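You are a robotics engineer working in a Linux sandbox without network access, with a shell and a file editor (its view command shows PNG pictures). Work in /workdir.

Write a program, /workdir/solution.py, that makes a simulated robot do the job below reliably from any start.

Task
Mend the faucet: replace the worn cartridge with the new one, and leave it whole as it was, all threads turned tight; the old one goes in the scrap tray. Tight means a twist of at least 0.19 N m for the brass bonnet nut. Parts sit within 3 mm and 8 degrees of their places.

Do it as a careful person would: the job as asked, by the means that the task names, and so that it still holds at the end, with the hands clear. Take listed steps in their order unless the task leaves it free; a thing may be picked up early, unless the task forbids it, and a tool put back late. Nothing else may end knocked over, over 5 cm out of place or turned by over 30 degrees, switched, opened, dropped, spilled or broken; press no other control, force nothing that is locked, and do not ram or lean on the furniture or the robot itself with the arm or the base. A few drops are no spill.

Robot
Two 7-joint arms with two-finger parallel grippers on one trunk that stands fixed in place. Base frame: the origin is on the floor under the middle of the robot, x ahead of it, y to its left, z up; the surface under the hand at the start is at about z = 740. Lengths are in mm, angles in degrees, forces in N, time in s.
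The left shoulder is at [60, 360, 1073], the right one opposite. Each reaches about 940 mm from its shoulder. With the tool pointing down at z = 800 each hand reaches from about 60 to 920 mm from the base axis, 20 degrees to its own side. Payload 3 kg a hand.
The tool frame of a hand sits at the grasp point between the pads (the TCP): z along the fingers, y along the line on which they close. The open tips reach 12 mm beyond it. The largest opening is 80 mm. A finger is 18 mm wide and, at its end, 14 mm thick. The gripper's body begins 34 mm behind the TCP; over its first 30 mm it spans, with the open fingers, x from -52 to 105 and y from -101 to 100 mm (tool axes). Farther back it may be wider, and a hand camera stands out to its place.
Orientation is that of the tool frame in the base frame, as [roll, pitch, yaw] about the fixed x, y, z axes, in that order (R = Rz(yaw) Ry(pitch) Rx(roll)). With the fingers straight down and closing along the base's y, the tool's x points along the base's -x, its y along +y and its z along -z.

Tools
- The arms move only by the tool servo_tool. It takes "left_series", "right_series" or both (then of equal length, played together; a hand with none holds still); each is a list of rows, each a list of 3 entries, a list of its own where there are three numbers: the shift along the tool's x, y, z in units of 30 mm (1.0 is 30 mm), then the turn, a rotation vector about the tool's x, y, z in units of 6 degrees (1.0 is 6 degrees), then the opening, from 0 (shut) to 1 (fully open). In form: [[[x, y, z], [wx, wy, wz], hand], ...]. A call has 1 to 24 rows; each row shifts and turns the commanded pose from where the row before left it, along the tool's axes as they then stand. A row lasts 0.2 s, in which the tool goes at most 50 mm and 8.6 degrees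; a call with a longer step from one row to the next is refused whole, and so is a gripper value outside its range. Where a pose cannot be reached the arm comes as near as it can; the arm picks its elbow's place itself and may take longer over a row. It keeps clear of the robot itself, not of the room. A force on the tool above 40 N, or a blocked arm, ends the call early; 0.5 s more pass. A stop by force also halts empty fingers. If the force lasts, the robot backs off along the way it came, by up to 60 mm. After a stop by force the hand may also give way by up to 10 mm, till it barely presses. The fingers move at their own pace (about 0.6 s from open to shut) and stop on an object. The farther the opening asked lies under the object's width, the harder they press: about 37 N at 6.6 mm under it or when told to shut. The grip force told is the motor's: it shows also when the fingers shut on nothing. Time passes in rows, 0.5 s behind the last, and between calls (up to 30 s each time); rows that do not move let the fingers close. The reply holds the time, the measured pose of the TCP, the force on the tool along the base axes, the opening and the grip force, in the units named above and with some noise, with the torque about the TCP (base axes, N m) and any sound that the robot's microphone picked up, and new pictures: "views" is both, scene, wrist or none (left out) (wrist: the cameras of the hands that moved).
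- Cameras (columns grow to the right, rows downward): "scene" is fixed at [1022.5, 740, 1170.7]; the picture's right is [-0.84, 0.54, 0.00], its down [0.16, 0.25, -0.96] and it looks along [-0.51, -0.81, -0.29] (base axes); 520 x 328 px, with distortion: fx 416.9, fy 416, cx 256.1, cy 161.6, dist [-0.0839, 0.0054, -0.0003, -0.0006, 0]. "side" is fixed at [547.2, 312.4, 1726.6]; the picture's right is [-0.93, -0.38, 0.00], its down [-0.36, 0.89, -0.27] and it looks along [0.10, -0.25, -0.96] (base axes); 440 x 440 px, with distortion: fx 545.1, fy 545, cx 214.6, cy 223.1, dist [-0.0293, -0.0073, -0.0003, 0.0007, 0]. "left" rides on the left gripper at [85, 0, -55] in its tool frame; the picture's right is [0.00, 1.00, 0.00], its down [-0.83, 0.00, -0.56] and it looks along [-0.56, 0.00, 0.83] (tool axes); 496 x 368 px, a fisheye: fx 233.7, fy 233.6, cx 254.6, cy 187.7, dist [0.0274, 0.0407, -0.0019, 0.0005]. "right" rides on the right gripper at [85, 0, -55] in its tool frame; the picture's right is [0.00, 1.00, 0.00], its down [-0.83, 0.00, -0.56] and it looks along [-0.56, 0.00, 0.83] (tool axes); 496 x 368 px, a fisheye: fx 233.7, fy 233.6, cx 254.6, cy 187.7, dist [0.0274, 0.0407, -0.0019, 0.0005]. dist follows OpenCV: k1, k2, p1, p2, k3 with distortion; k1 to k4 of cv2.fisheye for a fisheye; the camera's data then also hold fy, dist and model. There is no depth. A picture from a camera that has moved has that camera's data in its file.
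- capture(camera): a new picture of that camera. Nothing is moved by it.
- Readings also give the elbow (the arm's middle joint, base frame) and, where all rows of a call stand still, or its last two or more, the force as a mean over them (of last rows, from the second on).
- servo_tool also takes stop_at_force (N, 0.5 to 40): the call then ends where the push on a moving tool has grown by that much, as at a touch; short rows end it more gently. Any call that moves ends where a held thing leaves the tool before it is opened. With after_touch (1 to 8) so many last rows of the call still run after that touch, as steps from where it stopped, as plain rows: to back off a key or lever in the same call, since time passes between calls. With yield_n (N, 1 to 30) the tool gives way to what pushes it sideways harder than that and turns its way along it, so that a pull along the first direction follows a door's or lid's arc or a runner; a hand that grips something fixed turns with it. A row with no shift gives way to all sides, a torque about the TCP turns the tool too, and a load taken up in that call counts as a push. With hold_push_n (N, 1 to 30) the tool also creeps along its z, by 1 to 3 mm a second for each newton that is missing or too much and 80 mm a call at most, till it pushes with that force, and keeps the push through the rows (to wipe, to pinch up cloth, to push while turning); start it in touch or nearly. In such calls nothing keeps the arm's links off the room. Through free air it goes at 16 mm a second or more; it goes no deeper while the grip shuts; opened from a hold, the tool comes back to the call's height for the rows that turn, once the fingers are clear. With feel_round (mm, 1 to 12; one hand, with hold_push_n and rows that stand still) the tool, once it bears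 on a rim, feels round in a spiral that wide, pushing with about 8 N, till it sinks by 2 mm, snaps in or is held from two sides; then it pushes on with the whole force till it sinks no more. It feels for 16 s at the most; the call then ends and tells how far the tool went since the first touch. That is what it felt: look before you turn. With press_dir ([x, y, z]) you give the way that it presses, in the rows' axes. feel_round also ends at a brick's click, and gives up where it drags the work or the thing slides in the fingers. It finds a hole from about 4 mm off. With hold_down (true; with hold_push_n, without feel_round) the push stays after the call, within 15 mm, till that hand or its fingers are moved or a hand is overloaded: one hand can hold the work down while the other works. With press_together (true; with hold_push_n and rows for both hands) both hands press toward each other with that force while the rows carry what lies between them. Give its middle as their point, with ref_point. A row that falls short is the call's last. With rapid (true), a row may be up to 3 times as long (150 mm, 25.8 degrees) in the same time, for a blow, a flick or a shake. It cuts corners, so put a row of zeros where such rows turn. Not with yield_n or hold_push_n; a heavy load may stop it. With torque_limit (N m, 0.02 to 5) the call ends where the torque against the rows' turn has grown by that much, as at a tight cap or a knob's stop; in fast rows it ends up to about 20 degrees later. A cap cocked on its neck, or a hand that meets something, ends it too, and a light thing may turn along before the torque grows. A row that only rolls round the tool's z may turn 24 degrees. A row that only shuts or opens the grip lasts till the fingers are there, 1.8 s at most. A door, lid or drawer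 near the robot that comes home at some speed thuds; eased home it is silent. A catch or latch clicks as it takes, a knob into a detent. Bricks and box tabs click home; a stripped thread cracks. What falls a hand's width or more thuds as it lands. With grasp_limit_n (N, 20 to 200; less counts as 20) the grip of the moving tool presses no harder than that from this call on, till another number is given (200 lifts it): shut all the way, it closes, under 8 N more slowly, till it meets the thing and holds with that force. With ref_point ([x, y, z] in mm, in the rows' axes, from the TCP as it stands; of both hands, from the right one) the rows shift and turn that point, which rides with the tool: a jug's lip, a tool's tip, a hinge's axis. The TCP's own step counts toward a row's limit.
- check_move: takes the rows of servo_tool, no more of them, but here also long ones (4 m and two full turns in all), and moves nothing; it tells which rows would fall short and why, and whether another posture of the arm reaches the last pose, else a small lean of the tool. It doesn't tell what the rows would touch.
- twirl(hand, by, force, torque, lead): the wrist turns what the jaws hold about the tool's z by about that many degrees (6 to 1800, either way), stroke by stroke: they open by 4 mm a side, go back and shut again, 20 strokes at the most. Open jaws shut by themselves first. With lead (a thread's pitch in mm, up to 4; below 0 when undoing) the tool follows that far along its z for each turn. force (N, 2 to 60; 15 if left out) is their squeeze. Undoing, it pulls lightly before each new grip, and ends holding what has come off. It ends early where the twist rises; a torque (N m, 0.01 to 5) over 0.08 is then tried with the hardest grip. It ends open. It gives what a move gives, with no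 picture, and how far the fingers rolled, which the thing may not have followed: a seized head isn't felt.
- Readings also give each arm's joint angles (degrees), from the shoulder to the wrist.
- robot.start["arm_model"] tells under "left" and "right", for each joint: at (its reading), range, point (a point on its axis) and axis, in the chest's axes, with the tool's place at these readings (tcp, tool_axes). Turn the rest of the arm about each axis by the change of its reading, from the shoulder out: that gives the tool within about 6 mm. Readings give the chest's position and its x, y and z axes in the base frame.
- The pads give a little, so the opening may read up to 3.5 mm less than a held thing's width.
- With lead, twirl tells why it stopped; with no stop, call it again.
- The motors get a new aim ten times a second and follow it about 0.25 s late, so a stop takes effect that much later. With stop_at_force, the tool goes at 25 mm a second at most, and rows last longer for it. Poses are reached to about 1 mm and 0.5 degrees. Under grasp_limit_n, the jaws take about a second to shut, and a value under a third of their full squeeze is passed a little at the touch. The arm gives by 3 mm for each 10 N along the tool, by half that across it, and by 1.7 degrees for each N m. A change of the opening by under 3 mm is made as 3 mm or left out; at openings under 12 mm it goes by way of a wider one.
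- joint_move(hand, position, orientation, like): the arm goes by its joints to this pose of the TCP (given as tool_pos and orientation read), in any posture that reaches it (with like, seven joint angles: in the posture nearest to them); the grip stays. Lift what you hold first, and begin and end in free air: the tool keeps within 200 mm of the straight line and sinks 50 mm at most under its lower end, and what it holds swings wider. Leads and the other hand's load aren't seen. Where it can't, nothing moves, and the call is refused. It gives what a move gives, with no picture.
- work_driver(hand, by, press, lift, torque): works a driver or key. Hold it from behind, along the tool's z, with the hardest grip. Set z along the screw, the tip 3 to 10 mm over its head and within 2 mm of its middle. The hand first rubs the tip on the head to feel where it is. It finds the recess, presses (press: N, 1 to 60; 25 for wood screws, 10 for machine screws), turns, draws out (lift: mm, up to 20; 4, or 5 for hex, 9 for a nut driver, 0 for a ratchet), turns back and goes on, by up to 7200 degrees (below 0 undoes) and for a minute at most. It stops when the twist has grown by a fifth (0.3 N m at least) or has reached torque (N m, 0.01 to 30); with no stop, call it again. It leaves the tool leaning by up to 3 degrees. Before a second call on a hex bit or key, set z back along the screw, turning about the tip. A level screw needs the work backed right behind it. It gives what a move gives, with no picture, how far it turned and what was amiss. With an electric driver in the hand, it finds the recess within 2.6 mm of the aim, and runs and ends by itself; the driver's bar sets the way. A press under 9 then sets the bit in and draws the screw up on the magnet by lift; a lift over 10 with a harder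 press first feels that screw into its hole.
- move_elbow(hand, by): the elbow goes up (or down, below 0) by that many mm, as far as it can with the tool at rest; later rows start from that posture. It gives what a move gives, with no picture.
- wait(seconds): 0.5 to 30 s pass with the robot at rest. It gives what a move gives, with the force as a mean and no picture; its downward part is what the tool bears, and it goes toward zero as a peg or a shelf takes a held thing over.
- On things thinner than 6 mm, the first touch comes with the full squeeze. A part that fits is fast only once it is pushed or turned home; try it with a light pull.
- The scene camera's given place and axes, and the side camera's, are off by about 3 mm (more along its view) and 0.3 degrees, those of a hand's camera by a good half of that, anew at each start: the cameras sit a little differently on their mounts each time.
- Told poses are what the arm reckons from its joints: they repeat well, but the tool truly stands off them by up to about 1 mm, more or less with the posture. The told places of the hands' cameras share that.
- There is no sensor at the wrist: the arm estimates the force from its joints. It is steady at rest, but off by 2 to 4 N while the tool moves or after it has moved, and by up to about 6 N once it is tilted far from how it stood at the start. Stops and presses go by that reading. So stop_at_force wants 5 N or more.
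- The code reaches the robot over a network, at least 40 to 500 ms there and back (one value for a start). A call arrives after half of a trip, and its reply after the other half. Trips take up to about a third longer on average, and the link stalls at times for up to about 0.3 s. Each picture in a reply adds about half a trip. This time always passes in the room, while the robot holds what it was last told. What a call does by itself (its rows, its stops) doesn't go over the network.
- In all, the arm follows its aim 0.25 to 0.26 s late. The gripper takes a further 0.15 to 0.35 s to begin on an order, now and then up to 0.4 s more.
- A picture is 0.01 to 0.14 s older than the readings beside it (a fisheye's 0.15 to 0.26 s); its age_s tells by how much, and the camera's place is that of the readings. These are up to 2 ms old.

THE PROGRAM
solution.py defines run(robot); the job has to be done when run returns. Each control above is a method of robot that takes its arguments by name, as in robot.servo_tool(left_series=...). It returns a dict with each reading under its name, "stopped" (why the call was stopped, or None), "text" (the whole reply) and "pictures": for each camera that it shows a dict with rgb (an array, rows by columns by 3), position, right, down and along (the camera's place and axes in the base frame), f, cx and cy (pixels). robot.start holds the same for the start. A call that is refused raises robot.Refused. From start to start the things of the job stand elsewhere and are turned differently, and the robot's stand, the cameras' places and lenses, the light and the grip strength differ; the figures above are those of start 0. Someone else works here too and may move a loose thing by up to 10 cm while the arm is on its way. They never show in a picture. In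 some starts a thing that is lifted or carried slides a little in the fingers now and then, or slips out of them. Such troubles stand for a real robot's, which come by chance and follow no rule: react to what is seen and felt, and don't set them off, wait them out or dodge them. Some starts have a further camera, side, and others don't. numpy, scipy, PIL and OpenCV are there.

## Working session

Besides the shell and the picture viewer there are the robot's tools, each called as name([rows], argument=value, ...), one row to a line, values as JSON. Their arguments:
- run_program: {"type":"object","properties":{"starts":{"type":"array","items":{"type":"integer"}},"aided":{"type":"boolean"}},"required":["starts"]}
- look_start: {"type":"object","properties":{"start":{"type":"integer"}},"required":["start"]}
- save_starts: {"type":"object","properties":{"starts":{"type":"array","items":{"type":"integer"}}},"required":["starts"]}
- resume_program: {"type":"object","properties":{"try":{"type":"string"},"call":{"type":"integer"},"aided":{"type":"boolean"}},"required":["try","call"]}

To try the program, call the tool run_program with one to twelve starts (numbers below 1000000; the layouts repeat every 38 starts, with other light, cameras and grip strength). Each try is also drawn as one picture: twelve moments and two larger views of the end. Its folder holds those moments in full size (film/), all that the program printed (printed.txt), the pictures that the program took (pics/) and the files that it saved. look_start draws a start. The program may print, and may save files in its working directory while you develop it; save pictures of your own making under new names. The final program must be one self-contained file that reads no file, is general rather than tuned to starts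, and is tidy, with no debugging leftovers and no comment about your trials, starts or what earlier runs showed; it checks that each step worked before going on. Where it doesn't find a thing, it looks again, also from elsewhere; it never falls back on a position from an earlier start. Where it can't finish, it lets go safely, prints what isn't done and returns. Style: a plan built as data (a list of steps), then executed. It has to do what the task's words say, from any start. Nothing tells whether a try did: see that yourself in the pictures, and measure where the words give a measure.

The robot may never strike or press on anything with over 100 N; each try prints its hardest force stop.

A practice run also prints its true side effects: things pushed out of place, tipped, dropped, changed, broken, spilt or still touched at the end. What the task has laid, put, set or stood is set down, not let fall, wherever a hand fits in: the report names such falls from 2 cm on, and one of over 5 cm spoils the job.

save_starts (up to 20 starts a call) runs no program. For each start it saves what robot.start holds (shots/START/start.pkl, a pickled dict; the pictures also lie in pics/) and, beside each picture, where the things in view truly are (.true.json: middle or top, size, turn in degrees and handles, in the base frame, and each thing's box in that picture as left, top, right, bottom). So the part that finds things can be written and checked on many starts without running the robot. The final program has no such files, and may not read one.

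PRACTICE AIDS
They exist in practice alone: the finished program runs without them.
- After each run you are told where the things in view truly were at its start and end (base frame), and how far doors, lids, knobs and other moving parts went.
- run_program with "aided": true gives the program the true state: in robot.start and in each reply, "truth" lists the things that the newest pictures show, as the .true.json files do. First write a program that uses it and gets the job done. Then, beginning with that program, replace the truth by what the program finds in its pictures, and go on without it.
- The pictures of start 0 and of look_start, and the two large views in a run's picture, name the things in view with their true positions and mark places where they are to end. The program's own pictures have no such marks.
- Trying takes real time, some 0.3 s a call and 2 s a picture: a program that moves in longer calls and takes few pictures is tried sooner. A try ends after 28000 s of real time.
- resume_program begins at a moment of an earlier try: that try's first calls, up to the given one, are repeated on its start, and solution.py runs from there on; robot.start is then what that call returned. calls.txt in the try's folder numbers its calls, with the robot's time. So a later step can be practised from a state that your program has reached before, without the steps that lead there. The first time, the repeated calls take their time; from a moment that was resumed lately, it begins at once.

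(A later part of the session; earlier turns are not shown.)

```bash
cd /workdir; ls; ls dev; wc -l dev/core.py; sed -n 1,330p dev/core.py
```

```text
__pycache__
cal0.npy
cam.py
crops.py
dev
layouts.py
lib.py
mont.py
pics
runs
shots
solution.py
start0
t1.py
t10.py
t11.py
t12.py
t13.py
t14.py
t15.py
t16.py
t17.py
t18.py
t19.py
t2.py
t20.py
t21.py
t22.py
t23.py
t24.py
t25.py
t26.py
t27.py
t3.py
t4.py
t5.py
t6.py
t7.py
t8.py
t9.py
tools_dump.py
tr.sh
view
__pycache__
an.py
base.py
core.py
core_v1.py
core_v2.py
data.py
dropper.py
ed.py
plan.py
wrap.py
1126 dev/core.py
"""Mends the faucet: strips it, swaps the cartridge and builds it up again.

One arm does the work and its hand camera does the seeing. Lengths are in mm and angles in
degrees. A hand's heading is the bearing along which its camera looks; a part's yaw equals
the spout's bearing when the part sits in the faucet.
"""
from collections import namedtuple
from itertools import combinations, product

import cv2
import numpy as np
from scipy.optimize import least_squares, minimize
from scipy.spatial.transform import Rotation

BENCH_Z, TRAY_Z, PLATE_Z, MOUTH_Z = 740.0, 744.0, 757.0, 820.0
GUARD_Z = 835.0  # under this height the hand feels its way
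TRAVEL_Z = 935.0  # a hand with its load clears the faucet
HIGH_Z = 1050.0  # a hand clears the leaflet
WRIST_PLAY = 140.0
UP = np.array([0.0, 0.0, 1.0])

# Colours are ranges of log(red / green) and log(green / blue).
RED = (0.55, 9), (-9, 0.7)
BLUE = (-9, -0.05), (-9, -0.1)
BRASS = (0, 0.6), (0.65, 9)
CHROME = (-0.3, 0.35), (-0.3, 0.45)
BROWN = (0, 0.55), (0.1, 0.75)

# seat, entry: the height of the part's foot when it is home, and where it meets its guide.
# slack: how far over its seat it may rest before it is pushed or screwed home.
# grip, width: where the jaws take it, over its foot, and their gap there.
# jaw_step: the turn from one way of gripping it to the next.
# rims: (radius, height, first, last angle from the side that faces the camera) of its edges.
# sides: (radius, from, to height) of its upright walls. skin: (radius, height) of its colour.
Part = namedtuple("Part", "name seat entry slack push grip width jaw_step radius height rims sides skin colour")

LEVER = Part("lever", 861, 876, 6, 12, 21, 44.7, 180, 23, 42,
             ((17.8, 28, 0, 180), (22.5, 24, 0, 180), (22.5, 0, 0, 65)), ((22.5, 1, 12),), (13, 28), CHROME)
DOME = Part("dome", 810, 854, 8, 26, 38, 54.8, 15, 28, 48,
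            ((13.5, 48, 0, 180), (24.8, 48, 0, 180), (28, 44.5, 0, 180), (28, 0, 0, 65)), ((28, 1, 28),),
            (19, 48), CHROME)
NUT = Part("nut", 812, 840, 7.5, 0, 32, 47.6, 15, 25, 42,
           ((12.5, 41, 0, 180), (23.7, 41, 0, 180), (24.8, 0, 0, 65)), ((24.8, 1, 22),), (18, 41), BRASS)
RING = Part("ring", 840, 851, 4, 0, 14.5, 32.7, 15, 17, 9,
            ((12, 8.3, 0, 180), (17, 8.3, 0, 180), (17, 0, 0, 65), (12, 0, 115, 180)), (), (14.5, 8.3), RED)
NEW = Part("new cartridge", 802, 820, 11, 26, 64, 9, 90, 20, 74,
           ((17.3, 0.5, 0, 65), (17.3, 38, 0, 110), (11.8, 48.5, 0, 90), (11.8, 38, 0, 65)),
           ((17.3, 1, 38), (11.8, 40, 48)), (17.3, 28), BLUE)
WORN = NEW._replace(name="worn cartridge", colour=BROWN)

TRAY_HALF, TRAY_HEIGHT, PLATE_HALF = np.array([55.0, 42.5]), 25.0, np.array([70.0, 50.0])
SPOUT_LENGTH, SPOUT_RADIUS, HANDLE_LENGTH = 178.0, 10.0, 92.0
DOTS = {"red": (1.6, 7, 28.1), "blue": (1.6, -7, 28.1)}  # on the lever's cap
SCREWS = [(u, v, PLATE_Z) for u in (-57, 57) for v in (-37, 37)]

FOUND, SURE = 0.33, 0.42  # the share of a part's outline that has to show: at its known place, or elsewhere
# N m: what a loose nut may read, what has to show for a tight one, and what is aimed at.
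FREE_TWIST, TIGHT, FULL_TWIST = 0.11, 0.26, 0.40

Place = namedtuple("Place", "foot yaw")
Hold = namedtuple("Hold", "part offset pitch yaw")  # how a part sits in the jaws


class Mishap(Exception):
    """A step went wrong and may be tried again."""


# ---------------------------------------------------------------- geometry

def wrap(angle):
    return (angle + 180.0) % 360.0 - 180.0


def along(angle):
    """Level unit vectors with these bearings."""
    angle = np.radians(angle)
    return np.stack([np.cos(angle), np.sin(angle), np.zeros_like(angle)], -1)


def bearing(vector):
    return np.degrees(np.arctan2(vector[..., 1], vector[..., 0]))


def span(vector):
    """Length as seen from above."""
    return np.hypot(vector[..., 0], vector[..., 1])


def at_height(point, z):
    return np.array([point[0], point[1], z], float)


def upright_axes(yaw, lean=0.0):
    """Axes turned by yaw, with the lower end swung toward that bearing by lean."""
    yaw, lean = np.broadcast_arrays(yaw, np.radians(lean))
    ahead, cos, sin = along(yaw), np.cos(lean)[..., None], np.sin(lean)[..., None]
    return np.stack([ahead * cos + UP * sin, along(yaw + 90), UP * cos - ahead * sin], -1)


def tool_axes(heading, lean=0.0):
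    return upright_axes(heading, lean) * [-1, 1, -1]


def placed(points, place):
    """Points of a thing's own frame in the base frame."""
    return np.asarray(points, float) @ upright_axes(place.yaw).T + place.foot


def grid(centre, half, pitch):
    steps = np.arange(-(half // pitch), half // pitch + 1) * pitch
    x, y = np.meshgrid(steps, steps)
    return np.dstack([x, y, np.zeros_like(x)]) + centre


def circle(radius, z, count=16):
    return radius * along(np.arange(count) * 360 / count) + z * UP


def rectangle(half, z, count=13):
    x, y = np.meshgrid(*np.linspace(-half, half, count).T)
    rim = np.pad(np.zeros((count - 2, count - 2), bool), 1, constant_values=True)
    return np.column_stack([x[rim], y[rim], np.full(rim.sum(), z)])


def inside(points, place, half):
    return (np.abs((points - place.foot) @ upright_axes(place.yaw))[..., :2] < half).all(-1)


# ---------------------------------------------------------------- pictures

class Picture:
    def __init__(self, data, mount=np.zeros(6)):
        self.rgb = data["rgb"]
        self.focal = np.array([data["f"], data.get("fy", data["f"])])
        self.centre = np.array([data["cx"], data["cy"]])
        self.dist = np.array(data.get("dist", np.zeros(5)), float)
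        self.fisheye = data.get("model") == "fisheye"
        u, _, vt = np.linalg.svd([data["right"], data["down"], data["along"]])
        self.told = np.array(data["position"], float), u @ vt
        self.remount(mount)

        smooth = cv2.GaussianBlur(self.rgb.astype(np.float32), (0, 0), 0.7)
        self.tint = -np.diff(np.log(smooth + 4), axis=2)
        self.features = {"red": self.tint[..., 0], "blue": -self.tint.sum(2), "grey": -self.tint[..., 1]}

        # Edge directions as doubled angles, so that dark-to-light and light-to-dark agree.
        level = cv2.GaussianBlur(smooth.mean(2), (0, 0), 3)[..., None] + 25
        slope = (cv2.Sobel(smooth, -1, 1, 0) + 1j * cv2.Sobel(smooth, -1, 0, 1)) / (8 * level)
        edges = (slope ** 2).sum(2)
        edges /= cv2.dilate(np.abs(edges), np.ones((3, 3))) + 0.025 ** 2
        self.edges = np.dstack([edges.real, edges.imag]).astype(np.float32)

        # The part of a hand camera's picture that the gripper leaves free.
        x, y = np.moveaxis((np.dstack(np.indices(self.rgb.shape[:2])[::-1]) - self.centre) / self.focal, 2, 0)
        fingers = (y > 0.22) & (np.abs(x) > 0.3) & (np.abs(x) < 0.31 + 1.4 * y)
        self.clear = (np.hypot(x, y) < 1.15) & (y < 0.52) & ~fingers

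    def remount(self, mount):
        """Corrects the told pose of the camera by a shift and a turn in its own axes."""
        place, axes = self.told
        self.place = place + mount[:3] @ axes
        self.axes = Rotation.from_rotvec(mount[3:], degrees=True).as_matrix() @ axes

    def fisheye_radius(self, angle):
        return angle * np.polyval([*self.dist[3::-1], 1], angle * angle)

    def project(self, points):
        q = (np.asarray(points, float) - self.place) @ self.axes.T
        if self.fisheye:
            r = span(q) + 1e-9
            scale = self.fisheye_radius(np.minimum(np.arctan2(r, q[..., 2]), 1.5)) / r
            return q[..., :2] * scale[..., None] * self.focal + self.centre
        flat = np.clip(q[..., :2] / np.maximum(q[..., 2:], 1e-3), -1.2, 1.2)
        scale = np.polyval([self.dist[1], self.dist[0], 1], span(flat) ** 2)
        return flat * scale[..., None] * self.focal + self.centre

    def rays(self, pixels):
        flat = (pixels - self.centre) / self.focal
        radius, table = span(flat) + 1e-9, np.linspace(0, 1.5, 300)
        angle = np.interp(radius, self.fisheye_radius(table), table)
        return np.column_stack([flat * (np.sin(angle) / radius)[:, None], np.cos(angle)]) @ self.axes

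    def sample(self, image, points):
        """The image's values at a two-dimensional array of points."""
        return cv2.remap(np.asarray(image, np.float32), self.project(points).astype(np.float32), None, cv2.INTER_CUBIC)

    def shows(self, point):
        return self.sample(self.clear, point[None, None])[0, 0] > 0.9

    def edge_score(self, outline, feet, axes):
        """For each pose, the share of the outline that lies along edges of the picture."""
        points, ahead = (feet[:, None] + ends @ np.swapaxes(axes, -1, -2) for ends in outline)
        way = (self.project(ahead) - self.project(points)) @ [1, 1j]
        return (self.sample(self.edges, points) @ [1, -1j] * -(way / (np.abs(way) + 1e-9)) ** 2).real.mean(1)


def has_colour(tint, colour):
    low, high = np.transpose(colour)
    return ((tint > low) & (tint < high)).all(-1)


def outline(part, distance=85.0, spacing=6.0):
    """Short pieces of the part's visible edges, for a camera that far off toward +x."""
    points, ways = [], []
    for radius, z, first, last in part.rims:
        angles = np.outer([1, -1], np.arange(first + spacing / 2, last, spacing)).ravel()
        points.append(radius * along(angles) + z * UP)
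        ways.append(along(angles + 90))
    for (radius, low, high), sign in product(part.sides, (1, -1)):
        heights = np.arange(low, high, spacing / 3)[:, None]
        points.append(radius * along(sign * np.degrees(np.arccos(radius / max(distance, radius)))) + heights * UP)
        ways.append(np.ones_like(heights) * UP)
    points = np.concatenate(points)
    return points, points + 0.1 * np.concatenate(ways)


def polish(score, starts):
    """Climbs from each start to the top of score; gives the highest top and where it is."""
    tops = [minimize(lambda x: -score(x[None])[0], start, method="Nelder-Mead",
                     options={"initial_simplex": start + 0.6 * np.eye(len(start) + 1, len(start), -1),
                              "xatol": 0.03, "fatol": 2e-3}) for start in starts]
    best = min(tops, key=lambda top: top.fun)
    return -best.fun, best.x


def find_standing(picture, part, feet):
    """The score and the foot of the part standing upright near one of these feet."""
    def facing(feet):
        return upright_axes(bearing(picture.place - feet))

    def coloured(feet):
        skin = part.skin[0] * along(np.array([-50.0, -25, 0, 25, 50])) + part.skin[1] * UP
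        tint = picture.sample(picture.tint, feet[:, None] + skin @ np.swapaxes(facing(feet), 1, 2))
        return has_colour(np.median(tint, 1), part.colour) & tint.any(2).all(1)

    feet = feet.reshape(-1, 3)
    feet = np.concatenate([some[coloured(some)] for some in np.array_split(feet, len(feet) // 8000 + 1)])
    if not len(feet):
        return 0.0, None
    rough = outline(part, spacing=15.0)
    scores = np.concatenate([picture.edge_score(rough, some, facing(some))
                             for some in np.array_split(feet, len(feet) // 8000 + 1)])
    tops = []
    for foot in feet[np.argsort(-scores)[:4]]:
        fine, axes = outline(part, span(picture.place - foot)), facing(foot)
        score, shift = polish(lambda xy: picture.edge_score(fine, foot + xy @ np.eye(2, 3), axes), [np.zeros(2)])
        tops.append((score, foot + [*shift, 0]))
    return max(tops, key=lambda top: top[0])


def find_held(picture, hold, tcp, axes):
    """The score, the foot's offset from the TCP and the pitch of a part in the jaws."""
    level_axes, edges = axes * [-1, 1, -1], outline(hold.part)

    def offsets(x):
        return (x[:, :3] - hold.part.grip * UP) * [-1, -1, 1]

    def score(x):
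        part_axes = level_axes @ upright_axes(0.0, -x[:, 3]) * [-1, -1, 1]
        feet = tcp + np.einsum("nij,nj->ni", part_axes, x[:, :3] - hold.part.grip * UP)
        sunk = np.abs(offsets(x)[:, 2] - hold.offset[2])
        return picture.edge_score(edges, feet, part_axes) - 0.02 * np.minimum(sunk, 2)

    tries = np.array(list(product(np.arange(-7, 7.1, 0.7), [0], np.arange(-7, 7.1, 0.7),
                                  hold.pitch + np.arange(-14, 14.1, 1.0))))
    best, x = polish(score, tries[np.argsort(-score(tries))[:4]])
    return best, offsets(x[None])[0], x[3]


def dot_scores(picture, foot, axes):
    """How well each whole degree of yaw fits the line between the lever's red and blue dots."""
    cap = foot + axes[:, 2] * DOTS["red"][2]
    red, blue = (find_mark(picture, colour, cap, 12) for colour in DOTS)
    if red is None or blue is None or abs(span(red - blue) - 14) > 2.5:
        return np.zeros(360)
    return along(np.arange(360.0) + 90) @ (red - blue) / 14


def rib_scores(picture, foot, axes):
    """How well the new cartridge's rib stands out of its body for each whole degree of yaw."""
    rib = np.array(list(product([-2, 0, 2], [-19.2], [2, 8, 14, 20, 24])))
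    points = rib @ np.swapaxes(upright_axes(np.arange(360.0)), 1, 2)
    eye = (picture.place - foot) @ axes
    sight = (points - eye) / (points[..., 2:] - eye[2])
    beside_body = np.all([span(eye + sight * (z - eye[2])) > 18.2 for z in range(0, 40, 2)], 0)
    blue = picture.sample(picture.features["blue"], foot + points @ axes.T)
    return (np.clip(blue / 0.4, -1, 1) * beside_body).sum(1) / (beside_body.sum(1) + 1)


def peak_yaw(scores):
    """The middle of the highest hump of scores given for 0, 1, ... 359 degrees."""
    best = np.argmax(sum(np.roll(scores, shift) for shift in range(-8, 9)))
    near = np.arange(best - 25, best + 26)
    weights = np.maximum(scores[near % 360] - (scores[best] + np.median(scores)) / 2, 0) + 1e-9
    return np.average(near, weights=weights)


def rough_tray(pictures):
    points = grid([550, 0, BENCH_Z + 15], 900, 6.0)
    votes = sum(cv2.blur(p.sample(p.tint[..., 0] > 0.7, points), (13, 13)) for p in pictures)
    return at_height(points.reshape(-1, 3)[votes.argmax()], BENCH_Z)


def find_tray(pictures, centre, half, yaws=range(0, 180, 4)):
    """The score and the place of the red tray, at most half from centre."""
    pitch = 2.0
    points, near = grid(at_height(centre, BENCH_Z), half + 84, pitch), grid(np.zeros(3), 84, pitch)
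    masks = [np.where(p.clear, has_colour(p.tint, RED), 0.4) for p in pictures]
    red = np.mean([np.minimum(*(p.sample(mask, points + z * UP) for z in (2, TRAY_HEIGHT - 2)))
                   for p, mask in zip(pictures, masks)], 0)
    tops = []
    for yaw in yaws:
        floor, border = (inside(near, Place(np.zeros(3), yaw), TRAY_HALF + margin) for margin in (0, 14))
        border &= ~floor
        match = cv2.GaussianBlur(cv2.filter2D(red, -1, floor / floor.sum() - border / border.sum()), (0, 0), 1)
        match[span(points - centre) > half] = 0
        tops.append((match.max(), Place(points.reshape(-1, 3)[match.argmax()], yaw)))
    return max(tops, key=lambda top: top[0])


def blobs(image, radius):
    """How far each pixel stands above a ring around it."""
    size = round(radius)
    ring = cv2.circle(np.zeros((2 * size + 1, 2 * size + 1), np.uint8), (size, size), size, 1)
    image = cv2.GaussianBlur(image, (0, 0), radius / 5)
    return np.maximum(image - cv2.dilate(image, ring), 0)


def find_faucet(pictures, centre):
    """The score and the place of the faucet, by the dots on its lever and the screws in its plate."""
```

```bash
cd /workdir; sed -n 330,730p dev/core.py
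```

```text
    """The score and the place of the faucet, by the dots on its lever and the screws in its plate."""
    pitch, small = 1.5, np.ones((3, 3))
    cap, plate = (grid(at_height(centre, z), 350, pitch) for z in (LEVER.seat + DOTS["red"][2], PLATE_Z))
    dots = [{colour: cv2.dilate(blobs(p.sample(p.features[colour], cap), 6 / pitch), small) for colour in DOTS}
            for p in pictures]
    screws = 0
    for picture in pictures:
        grey = picture.sample(picture.features["grey"], plate)
        on_plate = cv2.blur(grey, (15, 15)) < -0.3
        screws += cv2.dilate(np.minimum(blobs(grey, 7.5 / pitch), 0.08) * on_plate, np.ones((5, 5)))

    def shifted(image, point, yaw):
        x, y, _ = upright_axes(yaw) @ point / pitch
        return cv2.warpAffine(image, np.float32([[1, 0, -x], [0, 1, -y]]), image.shape[::-1])

    tops = []
    for yaw in np.arange(0.0, 360.0, 5.0):
        pairs = (np.minimum(*(shifted(seen[colour], DOTS[colour], yaw) for colour in DOTS)) for seen in dots)
        match = sum(cv2.dilate(np.minimum(pair, 0.12), small) for pair in pairs)
        match = cv2.GaussianBlur(match * sum(np.sqrt(shifted(screws, screw, yaw)) for screw in SCREWS), (0, 0), 1)
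        tops.append((match.max(), Place(at_height(cap.reshape(-1, 3)[match.argmax()], 0), yaw)))
    return max(tops, key=lambda top: top[0])


def find_mark(picture, colour, point, search):
    """Where a coloured dot or a grey screw shows near this point and at its height, or None."""
    pitch, size = 0.25, 7 if colour == "grey" else 5
    points = grid(point, search + 3 * size, pitch)
    feature = picture.sample(picture.features[colour], points)
    contrast = cv2.GaussianBlur(feature, (0, 0), size / 4 / pitch) - cv2.GaussianBlur(feature, (0, 0), size / 2 / pitch)
    near = span(points - point) < search
    strength = contrast[near].max()
    if strength < (0.03 if colour == "grey" else 0.045):
        return None
    mark = np.average(points[near], 0, np.maximum(contrast[near] - 0.8 * strength, 0))
    if colour == "grey" and picture.sample(picture.features[colour], mark + circle(8, 0, 32)[None]).max() > -0.27:
        return None
    return mark


def measure_faucet(pictures, rough):
    """The faucet's exact place and the camera's mount, from the marks seen all round."""
    marks = [(colour, np.add(dot, LEVER.seat * UP)) for colour, dot in DOTS.items()]
    marks += [("grey", np.array(screw)) for screw in SCREWS]
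    spread = np.array([2, 2, 2, 0.17, 0.17, 0.17, 10, 10, 5, 0.7, 0.5, 0.5])

    def faucet(x):
        return Place(rough.foot + [x[6], x[7], 0], rough.yaw + x[8])

    def where(x, colour, point):
        return placed(point + (colour != "grey") * x[9:], faucet(x))

    def misses(x):
        for picture in pictures:
            picture.remount(x[:6])
        return np.concatenate([(p.project(where(x, *mark)) - pixel) / 0.3 for p, mark, pixel in seen] + [x / spread])

    x = np.zeros(12)
    for search in (8, 3):
        seen = [(p, mark, find_mark(p, mark[0], where(x, *mark), search)) for p, mark in product(pictures, marks)]
        seen = [(p, mark, p.project(point)) for p, mark, point in seen if point is not None]
        x = least_squares(misses, x, loss="soft_l1").x
        close = np.linalg.norm(misses(x)[:-12].reshape(-1, 2), axis=1) < 4
    if close.sum() < 12 or close.mean() < 0.7:
        raise Mishap("the marks on the faucet don't agree")
    return faucet(x), x[:6]


def find_free_bench(pictures, centre):
    """Points of the bench, and the room around each that has the bench's own colour."""
    pitch = 3.0
    points = grid(at_height(centre, BENCH_Z), 420, pitch)
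    votes, views = np.zeros((2, *points.shape[:2]))
    for picture in pictures:
        tint, seen = picture.sample(picture.tint, points), picture.sample(picture.clear, points) > 0.9
        wood = seen & (np.abs(span(points - centre) - 120) < 40) & has_colour(tint, ((0.1, 0.38), (0.27, 0.55)))
        if wood.sum() > 100:
            votes += seen & (np.abs(tint - np.median(tint[wood], 0) - [0, 0.01]) < [0.08, 0.1]).all(2)
            views += seen
    free = cv2.medianBlur(((votes > 0.6 * views) & (views > 1)).astype(np.uint8), 5)
    room = cv2.distanceTransform(np.pad(free, 1), cv2.DIST_L2, 5)[1:-1, 1:-1] * pitch
    return points[::4, ::4].reshape(-1, 3), room[::4, ::4].ravel()


def find_leaflet(pictures, centre):
    """A point of the leaflet's sloping face and its normal, from its print; None if there is none."""
    sift, views, cloud = cv2.SIFT_create(contrastThreshold=0.015), [], [np.zeros((0, 3))]
    for picture in pictures:
        keys, looks = sift.detectAndCompute(cv2.cvtColor(picture.rgb, cv2.COLOR_RGB2GRAY), np.uint8(picture.clear))
        if len(keys) > 1:
            views.append((picture.place, picture.rays(cv2.KeyPoint_convert(keys)), looks))
    for (eye_a, rays_a, looks_a), (eye_b, rays_b, looks_b) in combinations(views, 2):
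        pairs = [best for best, second in cv2.BFMatcher().knnMatch(looks_a, looks_b, 2)
                 if best.distance < 0.8 * second.distance]
        a, b = rays_a[[pair.queryIdx for pair in pairs]], rays_b[[pair.trainIdx for pair in pairs]]
        normal = np.cross(a, b)
        spread = (normal ** 2).sum(1) + 1e-12
        far_a, far_b = ((np.cross(eye_b - eye_a, ray) * normal).sum(1) / spread for ray in (b, a))
        on_a, on_b = eye_a + a * far_a[:, None], eye_b + b * far_b[:, None]
        cloud.append(on_a[(np.minimum(far_a, far_b) > 50) & (spread > 0.02) & (np.linalg.norm(on_a - on_b, axis=1) < 3)])
    cloud = np.concatenate(cloud)
    away = span(cloud - centre)
    cloud = cloud[(cloud[:, 2] > BENCH_Z + 30) & (cloud[:, 2] < HIGH_Z) & (away > 100) & (away < 480)]
    if len(cloud) < 20:
        return None
    a, b, c = cloud[np.random.default_rng(0).integers(len(cloud), size=(3, 2000))]
    normals = np.cross(b - a, c - a)
    normals /= np.linalg.norm(normals, axis=1, keepdims=True) + 1e-9
    on_face = np.abs(np.einsum("tpi,ti->tp", cloud - a[:, None], normals)) < 4
    face = cloud[on_face[np.argmax(on_face.sum(1) * (np.abs(np.abs(normals[:, 2]) - 0.5) < 0.2))]]
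    if len(face) < 20:
        return None
    normal = np.linalg.svd(face - face.mean(0), full_matrices=False)[2][2]
    return face.mean(0), normal * np.sign(normal[2])


# ---------------------------------------------------------------- the arm

class Arm:
    """Moves one hand to absolute poses: a position, a heading and a lean."""

    def __init__(self, robot, side):
        self.robot, self.side, self.reply = robot, side, robot.start
        self.sign = 1 if side == "left" else -1
        self.shoulder = np.add(robot.start["arm_model"][side]["point"][0], robot.start["chest position"])
        self.opening = float(self.reading("finger_gap"))
        self.aim_at(self.measured_pose())
        self.reckoned = self.measured()  # where the rows sent so far put the tool
        self.camera = (robot.start["pictures"][side]["position"] - self.pos) @ self.reckoned[1]
        self.mount = np.zeros(6)
        self.idle_twists = []  # what the arm reads as a twist when there is none

    def reading(self, name):
        return np.array(self.reply[f"{self.side}_{name}"], float)

    def measured(self):
        """The position and the axes of the tool."""
        return self.reading("tool_pos"), Rotation.from_euler("xyz", self.reading("orientation"), degrees=True).as_matrix()

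    def twist(self):
        return self.reading("torque")[2] - np.median(self.idle_twists[-80:])

    def measured_pose(self):
        pos, axes = self.measured()
        rough = bearing(pos - self.shoulder) + self.sign * self.reading("joint angles")[6]
        return np.array([*pos, rough + wrap(bearing(axes[:, 1]) - 90 - rough), np.degrees(np.arcsin(-axes[2, 0]))])

    def aim_at(self, pose):
        self.pos, self.heading, self.lean = pose[:3], *pose[3:]
        self.reckoned = self.pos, tool_axes(self.heading, self.lean)

    def mid_heading(self, pos):
        """The heading at which the wrist is in the middle of its range."""
        return bearing(pos - self.shoulder) - 45 * self.sign

    def wrist_turn(self, pos, heading):
        return wrap(heading - self.mid_heading(pos))

    def spare_reach(self, pos, axes=tool_axes(0.0)):
        wrist = np.einsum("...i,...ij->...j", pos - self.shoulder, axes) - [0, 0, 207]
        return 718 - np.hypot(span(wrist) - 88, wrist[..., 2])

    def nearest_reachable(self, pos, spare):
        pos = np.array(pos, float)
        while self.spare_reach(pos) < spare:
            pos -= along(bearing(pos - self.shoulder))
        return pos

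    def row_to(self, pose):
        pos, axes = self.reckoned
        self.aim_at(pose)
        spin = Rotation.from_matrix(axes.T @ self.reckoned[1]).as_rotvec(degrees=True)
        return [np.round((self.pos - pos) @ axes / 30, 6).tolist(), np.round(spin / 6, 6).tolist(), min(self.opening / 80, 1.0)]

    def move(self, pos=None, heading=None, lean=None, step=35.0, turn=7.5, rest=0, loaded=False, **options):
        """Goes in rows of at most step mm and turn degrees; tells why it was stopped, if it was.

        Half of what the tool ends off its aim is made up for in the next move, unless it is loaded.
        """
        start = np.array([*self.pos, self.heading, self.lean])
        way = np.array([*(self.pos if pos is None else pos), self.heading if heading is None else heading,
                        self.lean if lean is None else lean]) - start
        count = int(np.ceil(max(np.linalg.norm(way[:3]) / step, np.linalg.norm(way[3:]) / turn, 1)))
        poses = start + way * np.minimum(np.arange(1, count + rest + 1) / count, 1)[:, None]
        for some in np.split(poses, range(24, len(poses), 24)):
            self.reply = self.robot.servo_tool(**{f"{self.side}_series": [self.row_to(pose) for pose in some]}, **options)
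            if self.reply["stopped"]:
                self.aim_at(start + way * ((self.measured_pose() - start) @ way) / (way @ way + 1e-9))
                if "stop_at_force" not in options:
                    self.reckoned = self.measured()
                return self.reply["stopped"]
        if not loaded:
            self.idle_twists.append(self.reading("torque")[2])
            (pos, axes), (true_pos, true_axes) = self.reckoned, self.measured()
            self.reckoned = (pos + true_pos) / 2, Rotation.from_matrix([axes, true_axes]).mean().as_matrix()
        return None

    def feel_round(self, push, width):
        """Presses straight down and feels round for a hole."""
        self.reply = self.robot.servo_tool(**{f"{self.side}_series": [[[0, 0, 0], [0, 0, 0], self.opening / 80]] * 2},
                                           hold_push_n=push, feel_round=width, press_dir=(-UP @ self.reckoned[1]).tolist())
        self.aim_at(np.array([*self.reading("tool_pos"), self.heading, self.lean]))

    def set_jaws(self, opening):
        """Opens or shuts the jaws, and tells their gap."""
        self.opening = opening
        self.reply = self.robot.servo_tool(**{f"{self.side}_series": [[[0, 0, 0], [0, 0, 0], opening / 80]]})
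        return self.reading("finger_gap")

    def look(self):
        pos, axes = self.measured()
        data = self.robot.capture(camera=self.side)["pictures"][self.side]
        return Picture({**data, "position": pos + axes @ self.camera}, self.mount)


# ---------------------------------------------------------------- the bench

def jaw_opening(part):
    return part.width + 23


def top_points(part):
    """The top of a part, as points in its own frame."""
    if part.width < part.radius:
        return np.concatenate([circle(part.radius, 38), circle(12, 49), circle(6.5, part.height)])
    handle = np.linspace([30, 0, part.height], [HANDLE_LENGTH, 0, part.height], 8 if part is LEVER else 0)
    return np.concatenate([circle(part.radius, part.height), handle + [0, 8, 0], handle - [0, 8, 0]])


class Bench:
    """Knows what stands where, and chooses hand poses that keep clear of it."""

    def __init__(self, arm, faucet, tray, pictures):
        self.arm, self.faucet, self.tray = arm, faucet, tray
        self.spots, self.room = find_free_bench(pictures, faucet.foot)
        self.leaflet = find_leaflet(pictures, faucet.foot)
        self.places = {part: self.seat(part) for part in (LEVER, DOME, NUT, RING, WORN)}
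        self.failed = []  # the headings of grasps that came to nothing

    def seat(self, part):
        return Place(at_height(self.faucet.foot, part.seat), self.faucet.yaw)

    def on_faucet(self, part):
        return part in self.places and span(self.places[part].foot - self.faucet.foot) < 15

    def in_tray(self, part):
        return part in self.places and inside(self.places[part].foot, self.tray, TRAY_HALF)

    def ground(self, part, centre, half, pitch):
        """Points around centre on which the part could stand."""
        points = grid(at_height(centre, BENCH_Z), half, pitch)
        points[inside(points, self.tray, TRAY_HALF), 2] = TRAY_Z
        points[inside(points, self.faucet, PLATE_HALF), 2] = PLATE_Z
        others = [self.faucet.foot] + [place.foot for other, place in self.places.items() if other is not part]
        return points[np.all([span(points - foot) > 30 for foot in others], 0)]

    def follow(self, picture):
        """Notes where the loose things in the picture stand; tells whether one has moved."""
        moved = False
        score, tray = find_tray([picture], self.tray.foot, 130)
        if score > max(find_tray([picture], self.tray.foot, 3, [self.tray.yaw])[0] + 0.1, 0.6):
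            moved, self.tray = True, tray
        for part, place in self.places.items():
            if self.on_faucet(part) or not picture.shows(place.foot):
                continue
            score, foot = find_standing(picture, part, grid(place.foot, 6, 1.0))
            if score < FOUND:
                score, foot = find_standing(picture, part, self.ground(part, place.foot, 130, 1.5))
                if score < SURE:
                    continue
            shifted = span(foot - place.foot) > 6
            self.places[part] = Place(foot, None if shifted and part.jaw_step > 15 else place.yaw)
            moved |= shifted
        return moved

    def obstacles(self, but):
        """Points on top of all that a hand coming down could meet."""
        spout = np.linspace([30, 0, 0], [SPOUT_LENGTH, 0, 0], 20)[:, None] + circle(SPOUT_RADIUS, MOUTH_Z + 2, 4)
        fixed = [spout.reshape(-1, 3), circle(28, MOUTH_Z), rectangle(PLATE_HALF, PLATE_Z)]
        points = [placed(np.concatenate(fixed), self.faucet), placed(rectangle(TRAY_HALF - 2, TRAY_HEIGHT), self.tray)]
        points += [placed(top_points(part), Place(place.foot, place.yaw or 0.0))
                   for part, place in self.places.items() if part is not but]
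        return np.concatenate(points)

    def clearance(self, part, tcp, heading, lean):
        """The least room around the hand and the part on the way down to each pose."""
        half_gap, axes = jaw_opening(part) / 2, tool_axes(heading, lean)
        handle = HANDLE_LENGTH - part.radius if part is LEVER else 0
        # Rounded boxes in the tool frame: from x, to x, half y, rounding, lower end.
        boxes = [(-4, 4, half_gap + 9, 5, 12), (-5, 5, half_gap + 21, 6, -6), (-32, 85, 81, 20, -34),
                 (-handle, handle, 0, part.radius, part.grip)]
        view = (0, 45, 0, part.radius, part.grip - 28)
        obstacles, least = self.obstacles(part), []

        def room(x, y, z, back, front, half, rounding, end):
            aside = np.hypot(x - np.clip(x, back, front), y - np.clip(y, -half, half)) - rounding
            return np.maximum(aside, z - end).min(1)

        for some in np.array_split(np.arange(len(tcp)), len(tcp) // 1000 + 1):
            local = np.moveaxis((obstacles - tcp[some, None]) @ axes[some], 2, 0)
            least.append(np.min([room(*local, *box) for box in boxes] + [np.maximum(room(*local, *view) + 12, 4)], 0))
        least = np.concatenate(least)
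        if self.leaflet:
            point, normal = self.leaflet
            x, y, z = (normal @ axes).T
            for back, front, half, rounding, end in boxes:
                nearest = np.minimum(back * x, front * x) - half * np.abs(y) - rounding * np.hypot(x, y) + end * z
                least = np.minimum(least, (tcp - point) @ normal + nearest)
        return least

    def best_pose(self, part, tcp, heading, lean, merit, wanted):
        """Of these poses the one that is reached, has the room wanted and has the most merit."""
        arm = self.arm
        turn, axes = arm.wrist_turn(tcp, heading), tool_axes(heading, lean)
        above = tcp + axes[..., 2] * ((TRAVEL_Z - tcp[:, 2]) / axes[:, 2, 2])[:, None]
        spare = np.minimum(arm.spare_reach(tcp, axes), arm.spare_reach(above, axes))
        merit = merit - np.abs(turn) / 100 + np.minimum(spare, 15) / 3 + np.minimum(span(tcp - arm.shoulder) - 380, 0) / 10
        usable = np.flatnonzero((np.abs(turn) <= WRIST_PLAY) & (spare > 0))
        if not len(usable):
            raise Mishap(f"there is no place for the {part.name} within reach")
        room = self.clearance(part, tcp[usable], heading[usable], lean[usable])
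        best = np.argmax(merit[usable] + np.minimum(room, wanted) + 3 * np.minimum(room - 3, 0))
        if room[best] < -5:
            raise Mishap(f"there is no room for the hand with the {part.name}")
        best = usable[best]
        return tcp[best], arm.mid_heading(tcp[best]) + turn[best], lean[best]

    def grasp_pose(self, part):
        """A pose that grips the part, if possible so that it can go straight onto the faucet."""
        foot, yaw = self.places[part]
        skews = (0, -8, 8, -16, 16) if part.jaw_step > 15 else (0,)
        turn, skew, lean = np.array(list(product(np.arange(0.0, 360.0, part.jaw_step), skews, range(-24, 25, 8)))).T
        fits = np.abs(self.arm.wrist_turn(self.faucet.foot, self.faucet.yaw + turn)) <= WRIST_PLAY
        tcp = foot + part.grip * UP + np.abs(lean)[:, None] * UP * (part is RING) / 6
        heading = yaw + turn + skew
        shunned = sum(np.abs(wrap(heading - failed)) < 40 for failed in self.failed)
        return self.best_pose(part, tcp, heading, lean, 8 * fits - 9 * shunned - np.abs(skew) / 4 - np.abs(lean) / 2, 15)

    def parking_pose(self, hold):
        """A pose that stands the held part upright on free bench near the faucet."""
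        part, away = hold.part, span(self.spots - self.faucet.foot)
        apart = np.min([span(self.spots - place.foot) for place in self.places.values()], 0, initial=90)
        merit = 7 * np.sqrt(np.clip(self.room - part.radius, 0, 40)) + apart / 2 - away / 12
        free = np.flatnonzero((self.room > part.radius + 10) & (away > 100) & (away < 300)
                              & ~inside(self.spots, self.tray, TRAY_HALF))
        spot, heading = (a.ravel() for a in np.meshgrid(free, self.arm.heading + np.arange(0.0, 360.0, 30.0)))
        tcp = self.spots[spot] - upright_axes(heading) @ hold.offset
        merit = merit[spot] - np.abs(wrap(heading - self.arm.heading)) / 60
        return self.best_pose(part, tcp, heading, np.full(len(tcp), hold.pitch), merit, 28)

    def tray_pose(self, hold):
        """A pose that stands the held part in the tray, leaning where that is needed to reach it."""
        u, v, heading, lean = np.array(list(product(range(-28, 29, 7), range(-16, 17, 8), range(0, 360, 20),
                                                    range(-24, 25, 6))), float).T
        tilt = lean - hold.pitch
        feet = placed(np.column_stack([u, v, TRAY_Z - BENCH_Z + 17 * np.abs(np.sin(np.radians(tilt)))]), self.tray)
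        tcp = feet - upright_axes(heading, tilt) @ hold.offset
        return self.best_pose(hold.part, tcp, heading, lean, -np.abs(tilt) / 2 - np.hypot(u, v) / 10, 12)


# ---------------------------------------------------------------- the job

class Job:
    def __init__(self, robot):
        self.arms = [Arm(robot, side) for side in ("right", "left")]
        self.start_pictures = [Picture(data) for data in robot.start["pictures"].values()]
        self.arm = self.bench = self.hold = None
        self.missing = set()

    # moving

    def go(self, *pose, **options):
        """Moves the working hand; tells whether a stop that was asked for ended the move."""
        stopped = self.arm.move(*pose, **options)
        if self.hold and not self.jaws_hold(self.hold.part):
            raise Mishap(f"the {self.hold.part.name} slipped out of the jaws")
        if stopped and not options.keys() & {"stop_at_force", "torque_limit"}:
            raise Mishap(f"the arm was stopped: {stopped}")
        return bool(stopped)

    def jaws_hold(self, part):
        return -2.5 < self.arm.reading("finger_gap") - part.width < 4

    def along_fingers(self, z, pose=None):
        """The point at that height on the line along which the fingers come down."""
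        tcp, heading, lean = pose or (self.arm.pos, self.arm.heading, self.arm.lean)
        fingers = tool_axes(heading, lean)[:, 2]
        return tcp + fingers * (z - tcp[2]) / fingers[2]

    def rise(self):
        if self.arm.pos[2] < TRAVEL_Z - 1:
            over_faucet = span(self.arm.pos - self.bench.faucet.foot) < 25
            self.go(at_height(self.arm.pos, TRAVEL_Z) if over_faucet else self.along_fingers(TRAVEL_Z))

    def feel_down(self, pos, step=4.0):
        """Goes gently toward pos; tells whether something stopped the hand before it."""
        return self.go(pos, step=step, loaded=True, stop_at_force=7)

    def come_down(self, pose, z):
        """Comes down toward a pose as far as that height, which has to be free."""
        quick = GUARD_Z + (self.hold.part.grip if self.hold else 12)
```

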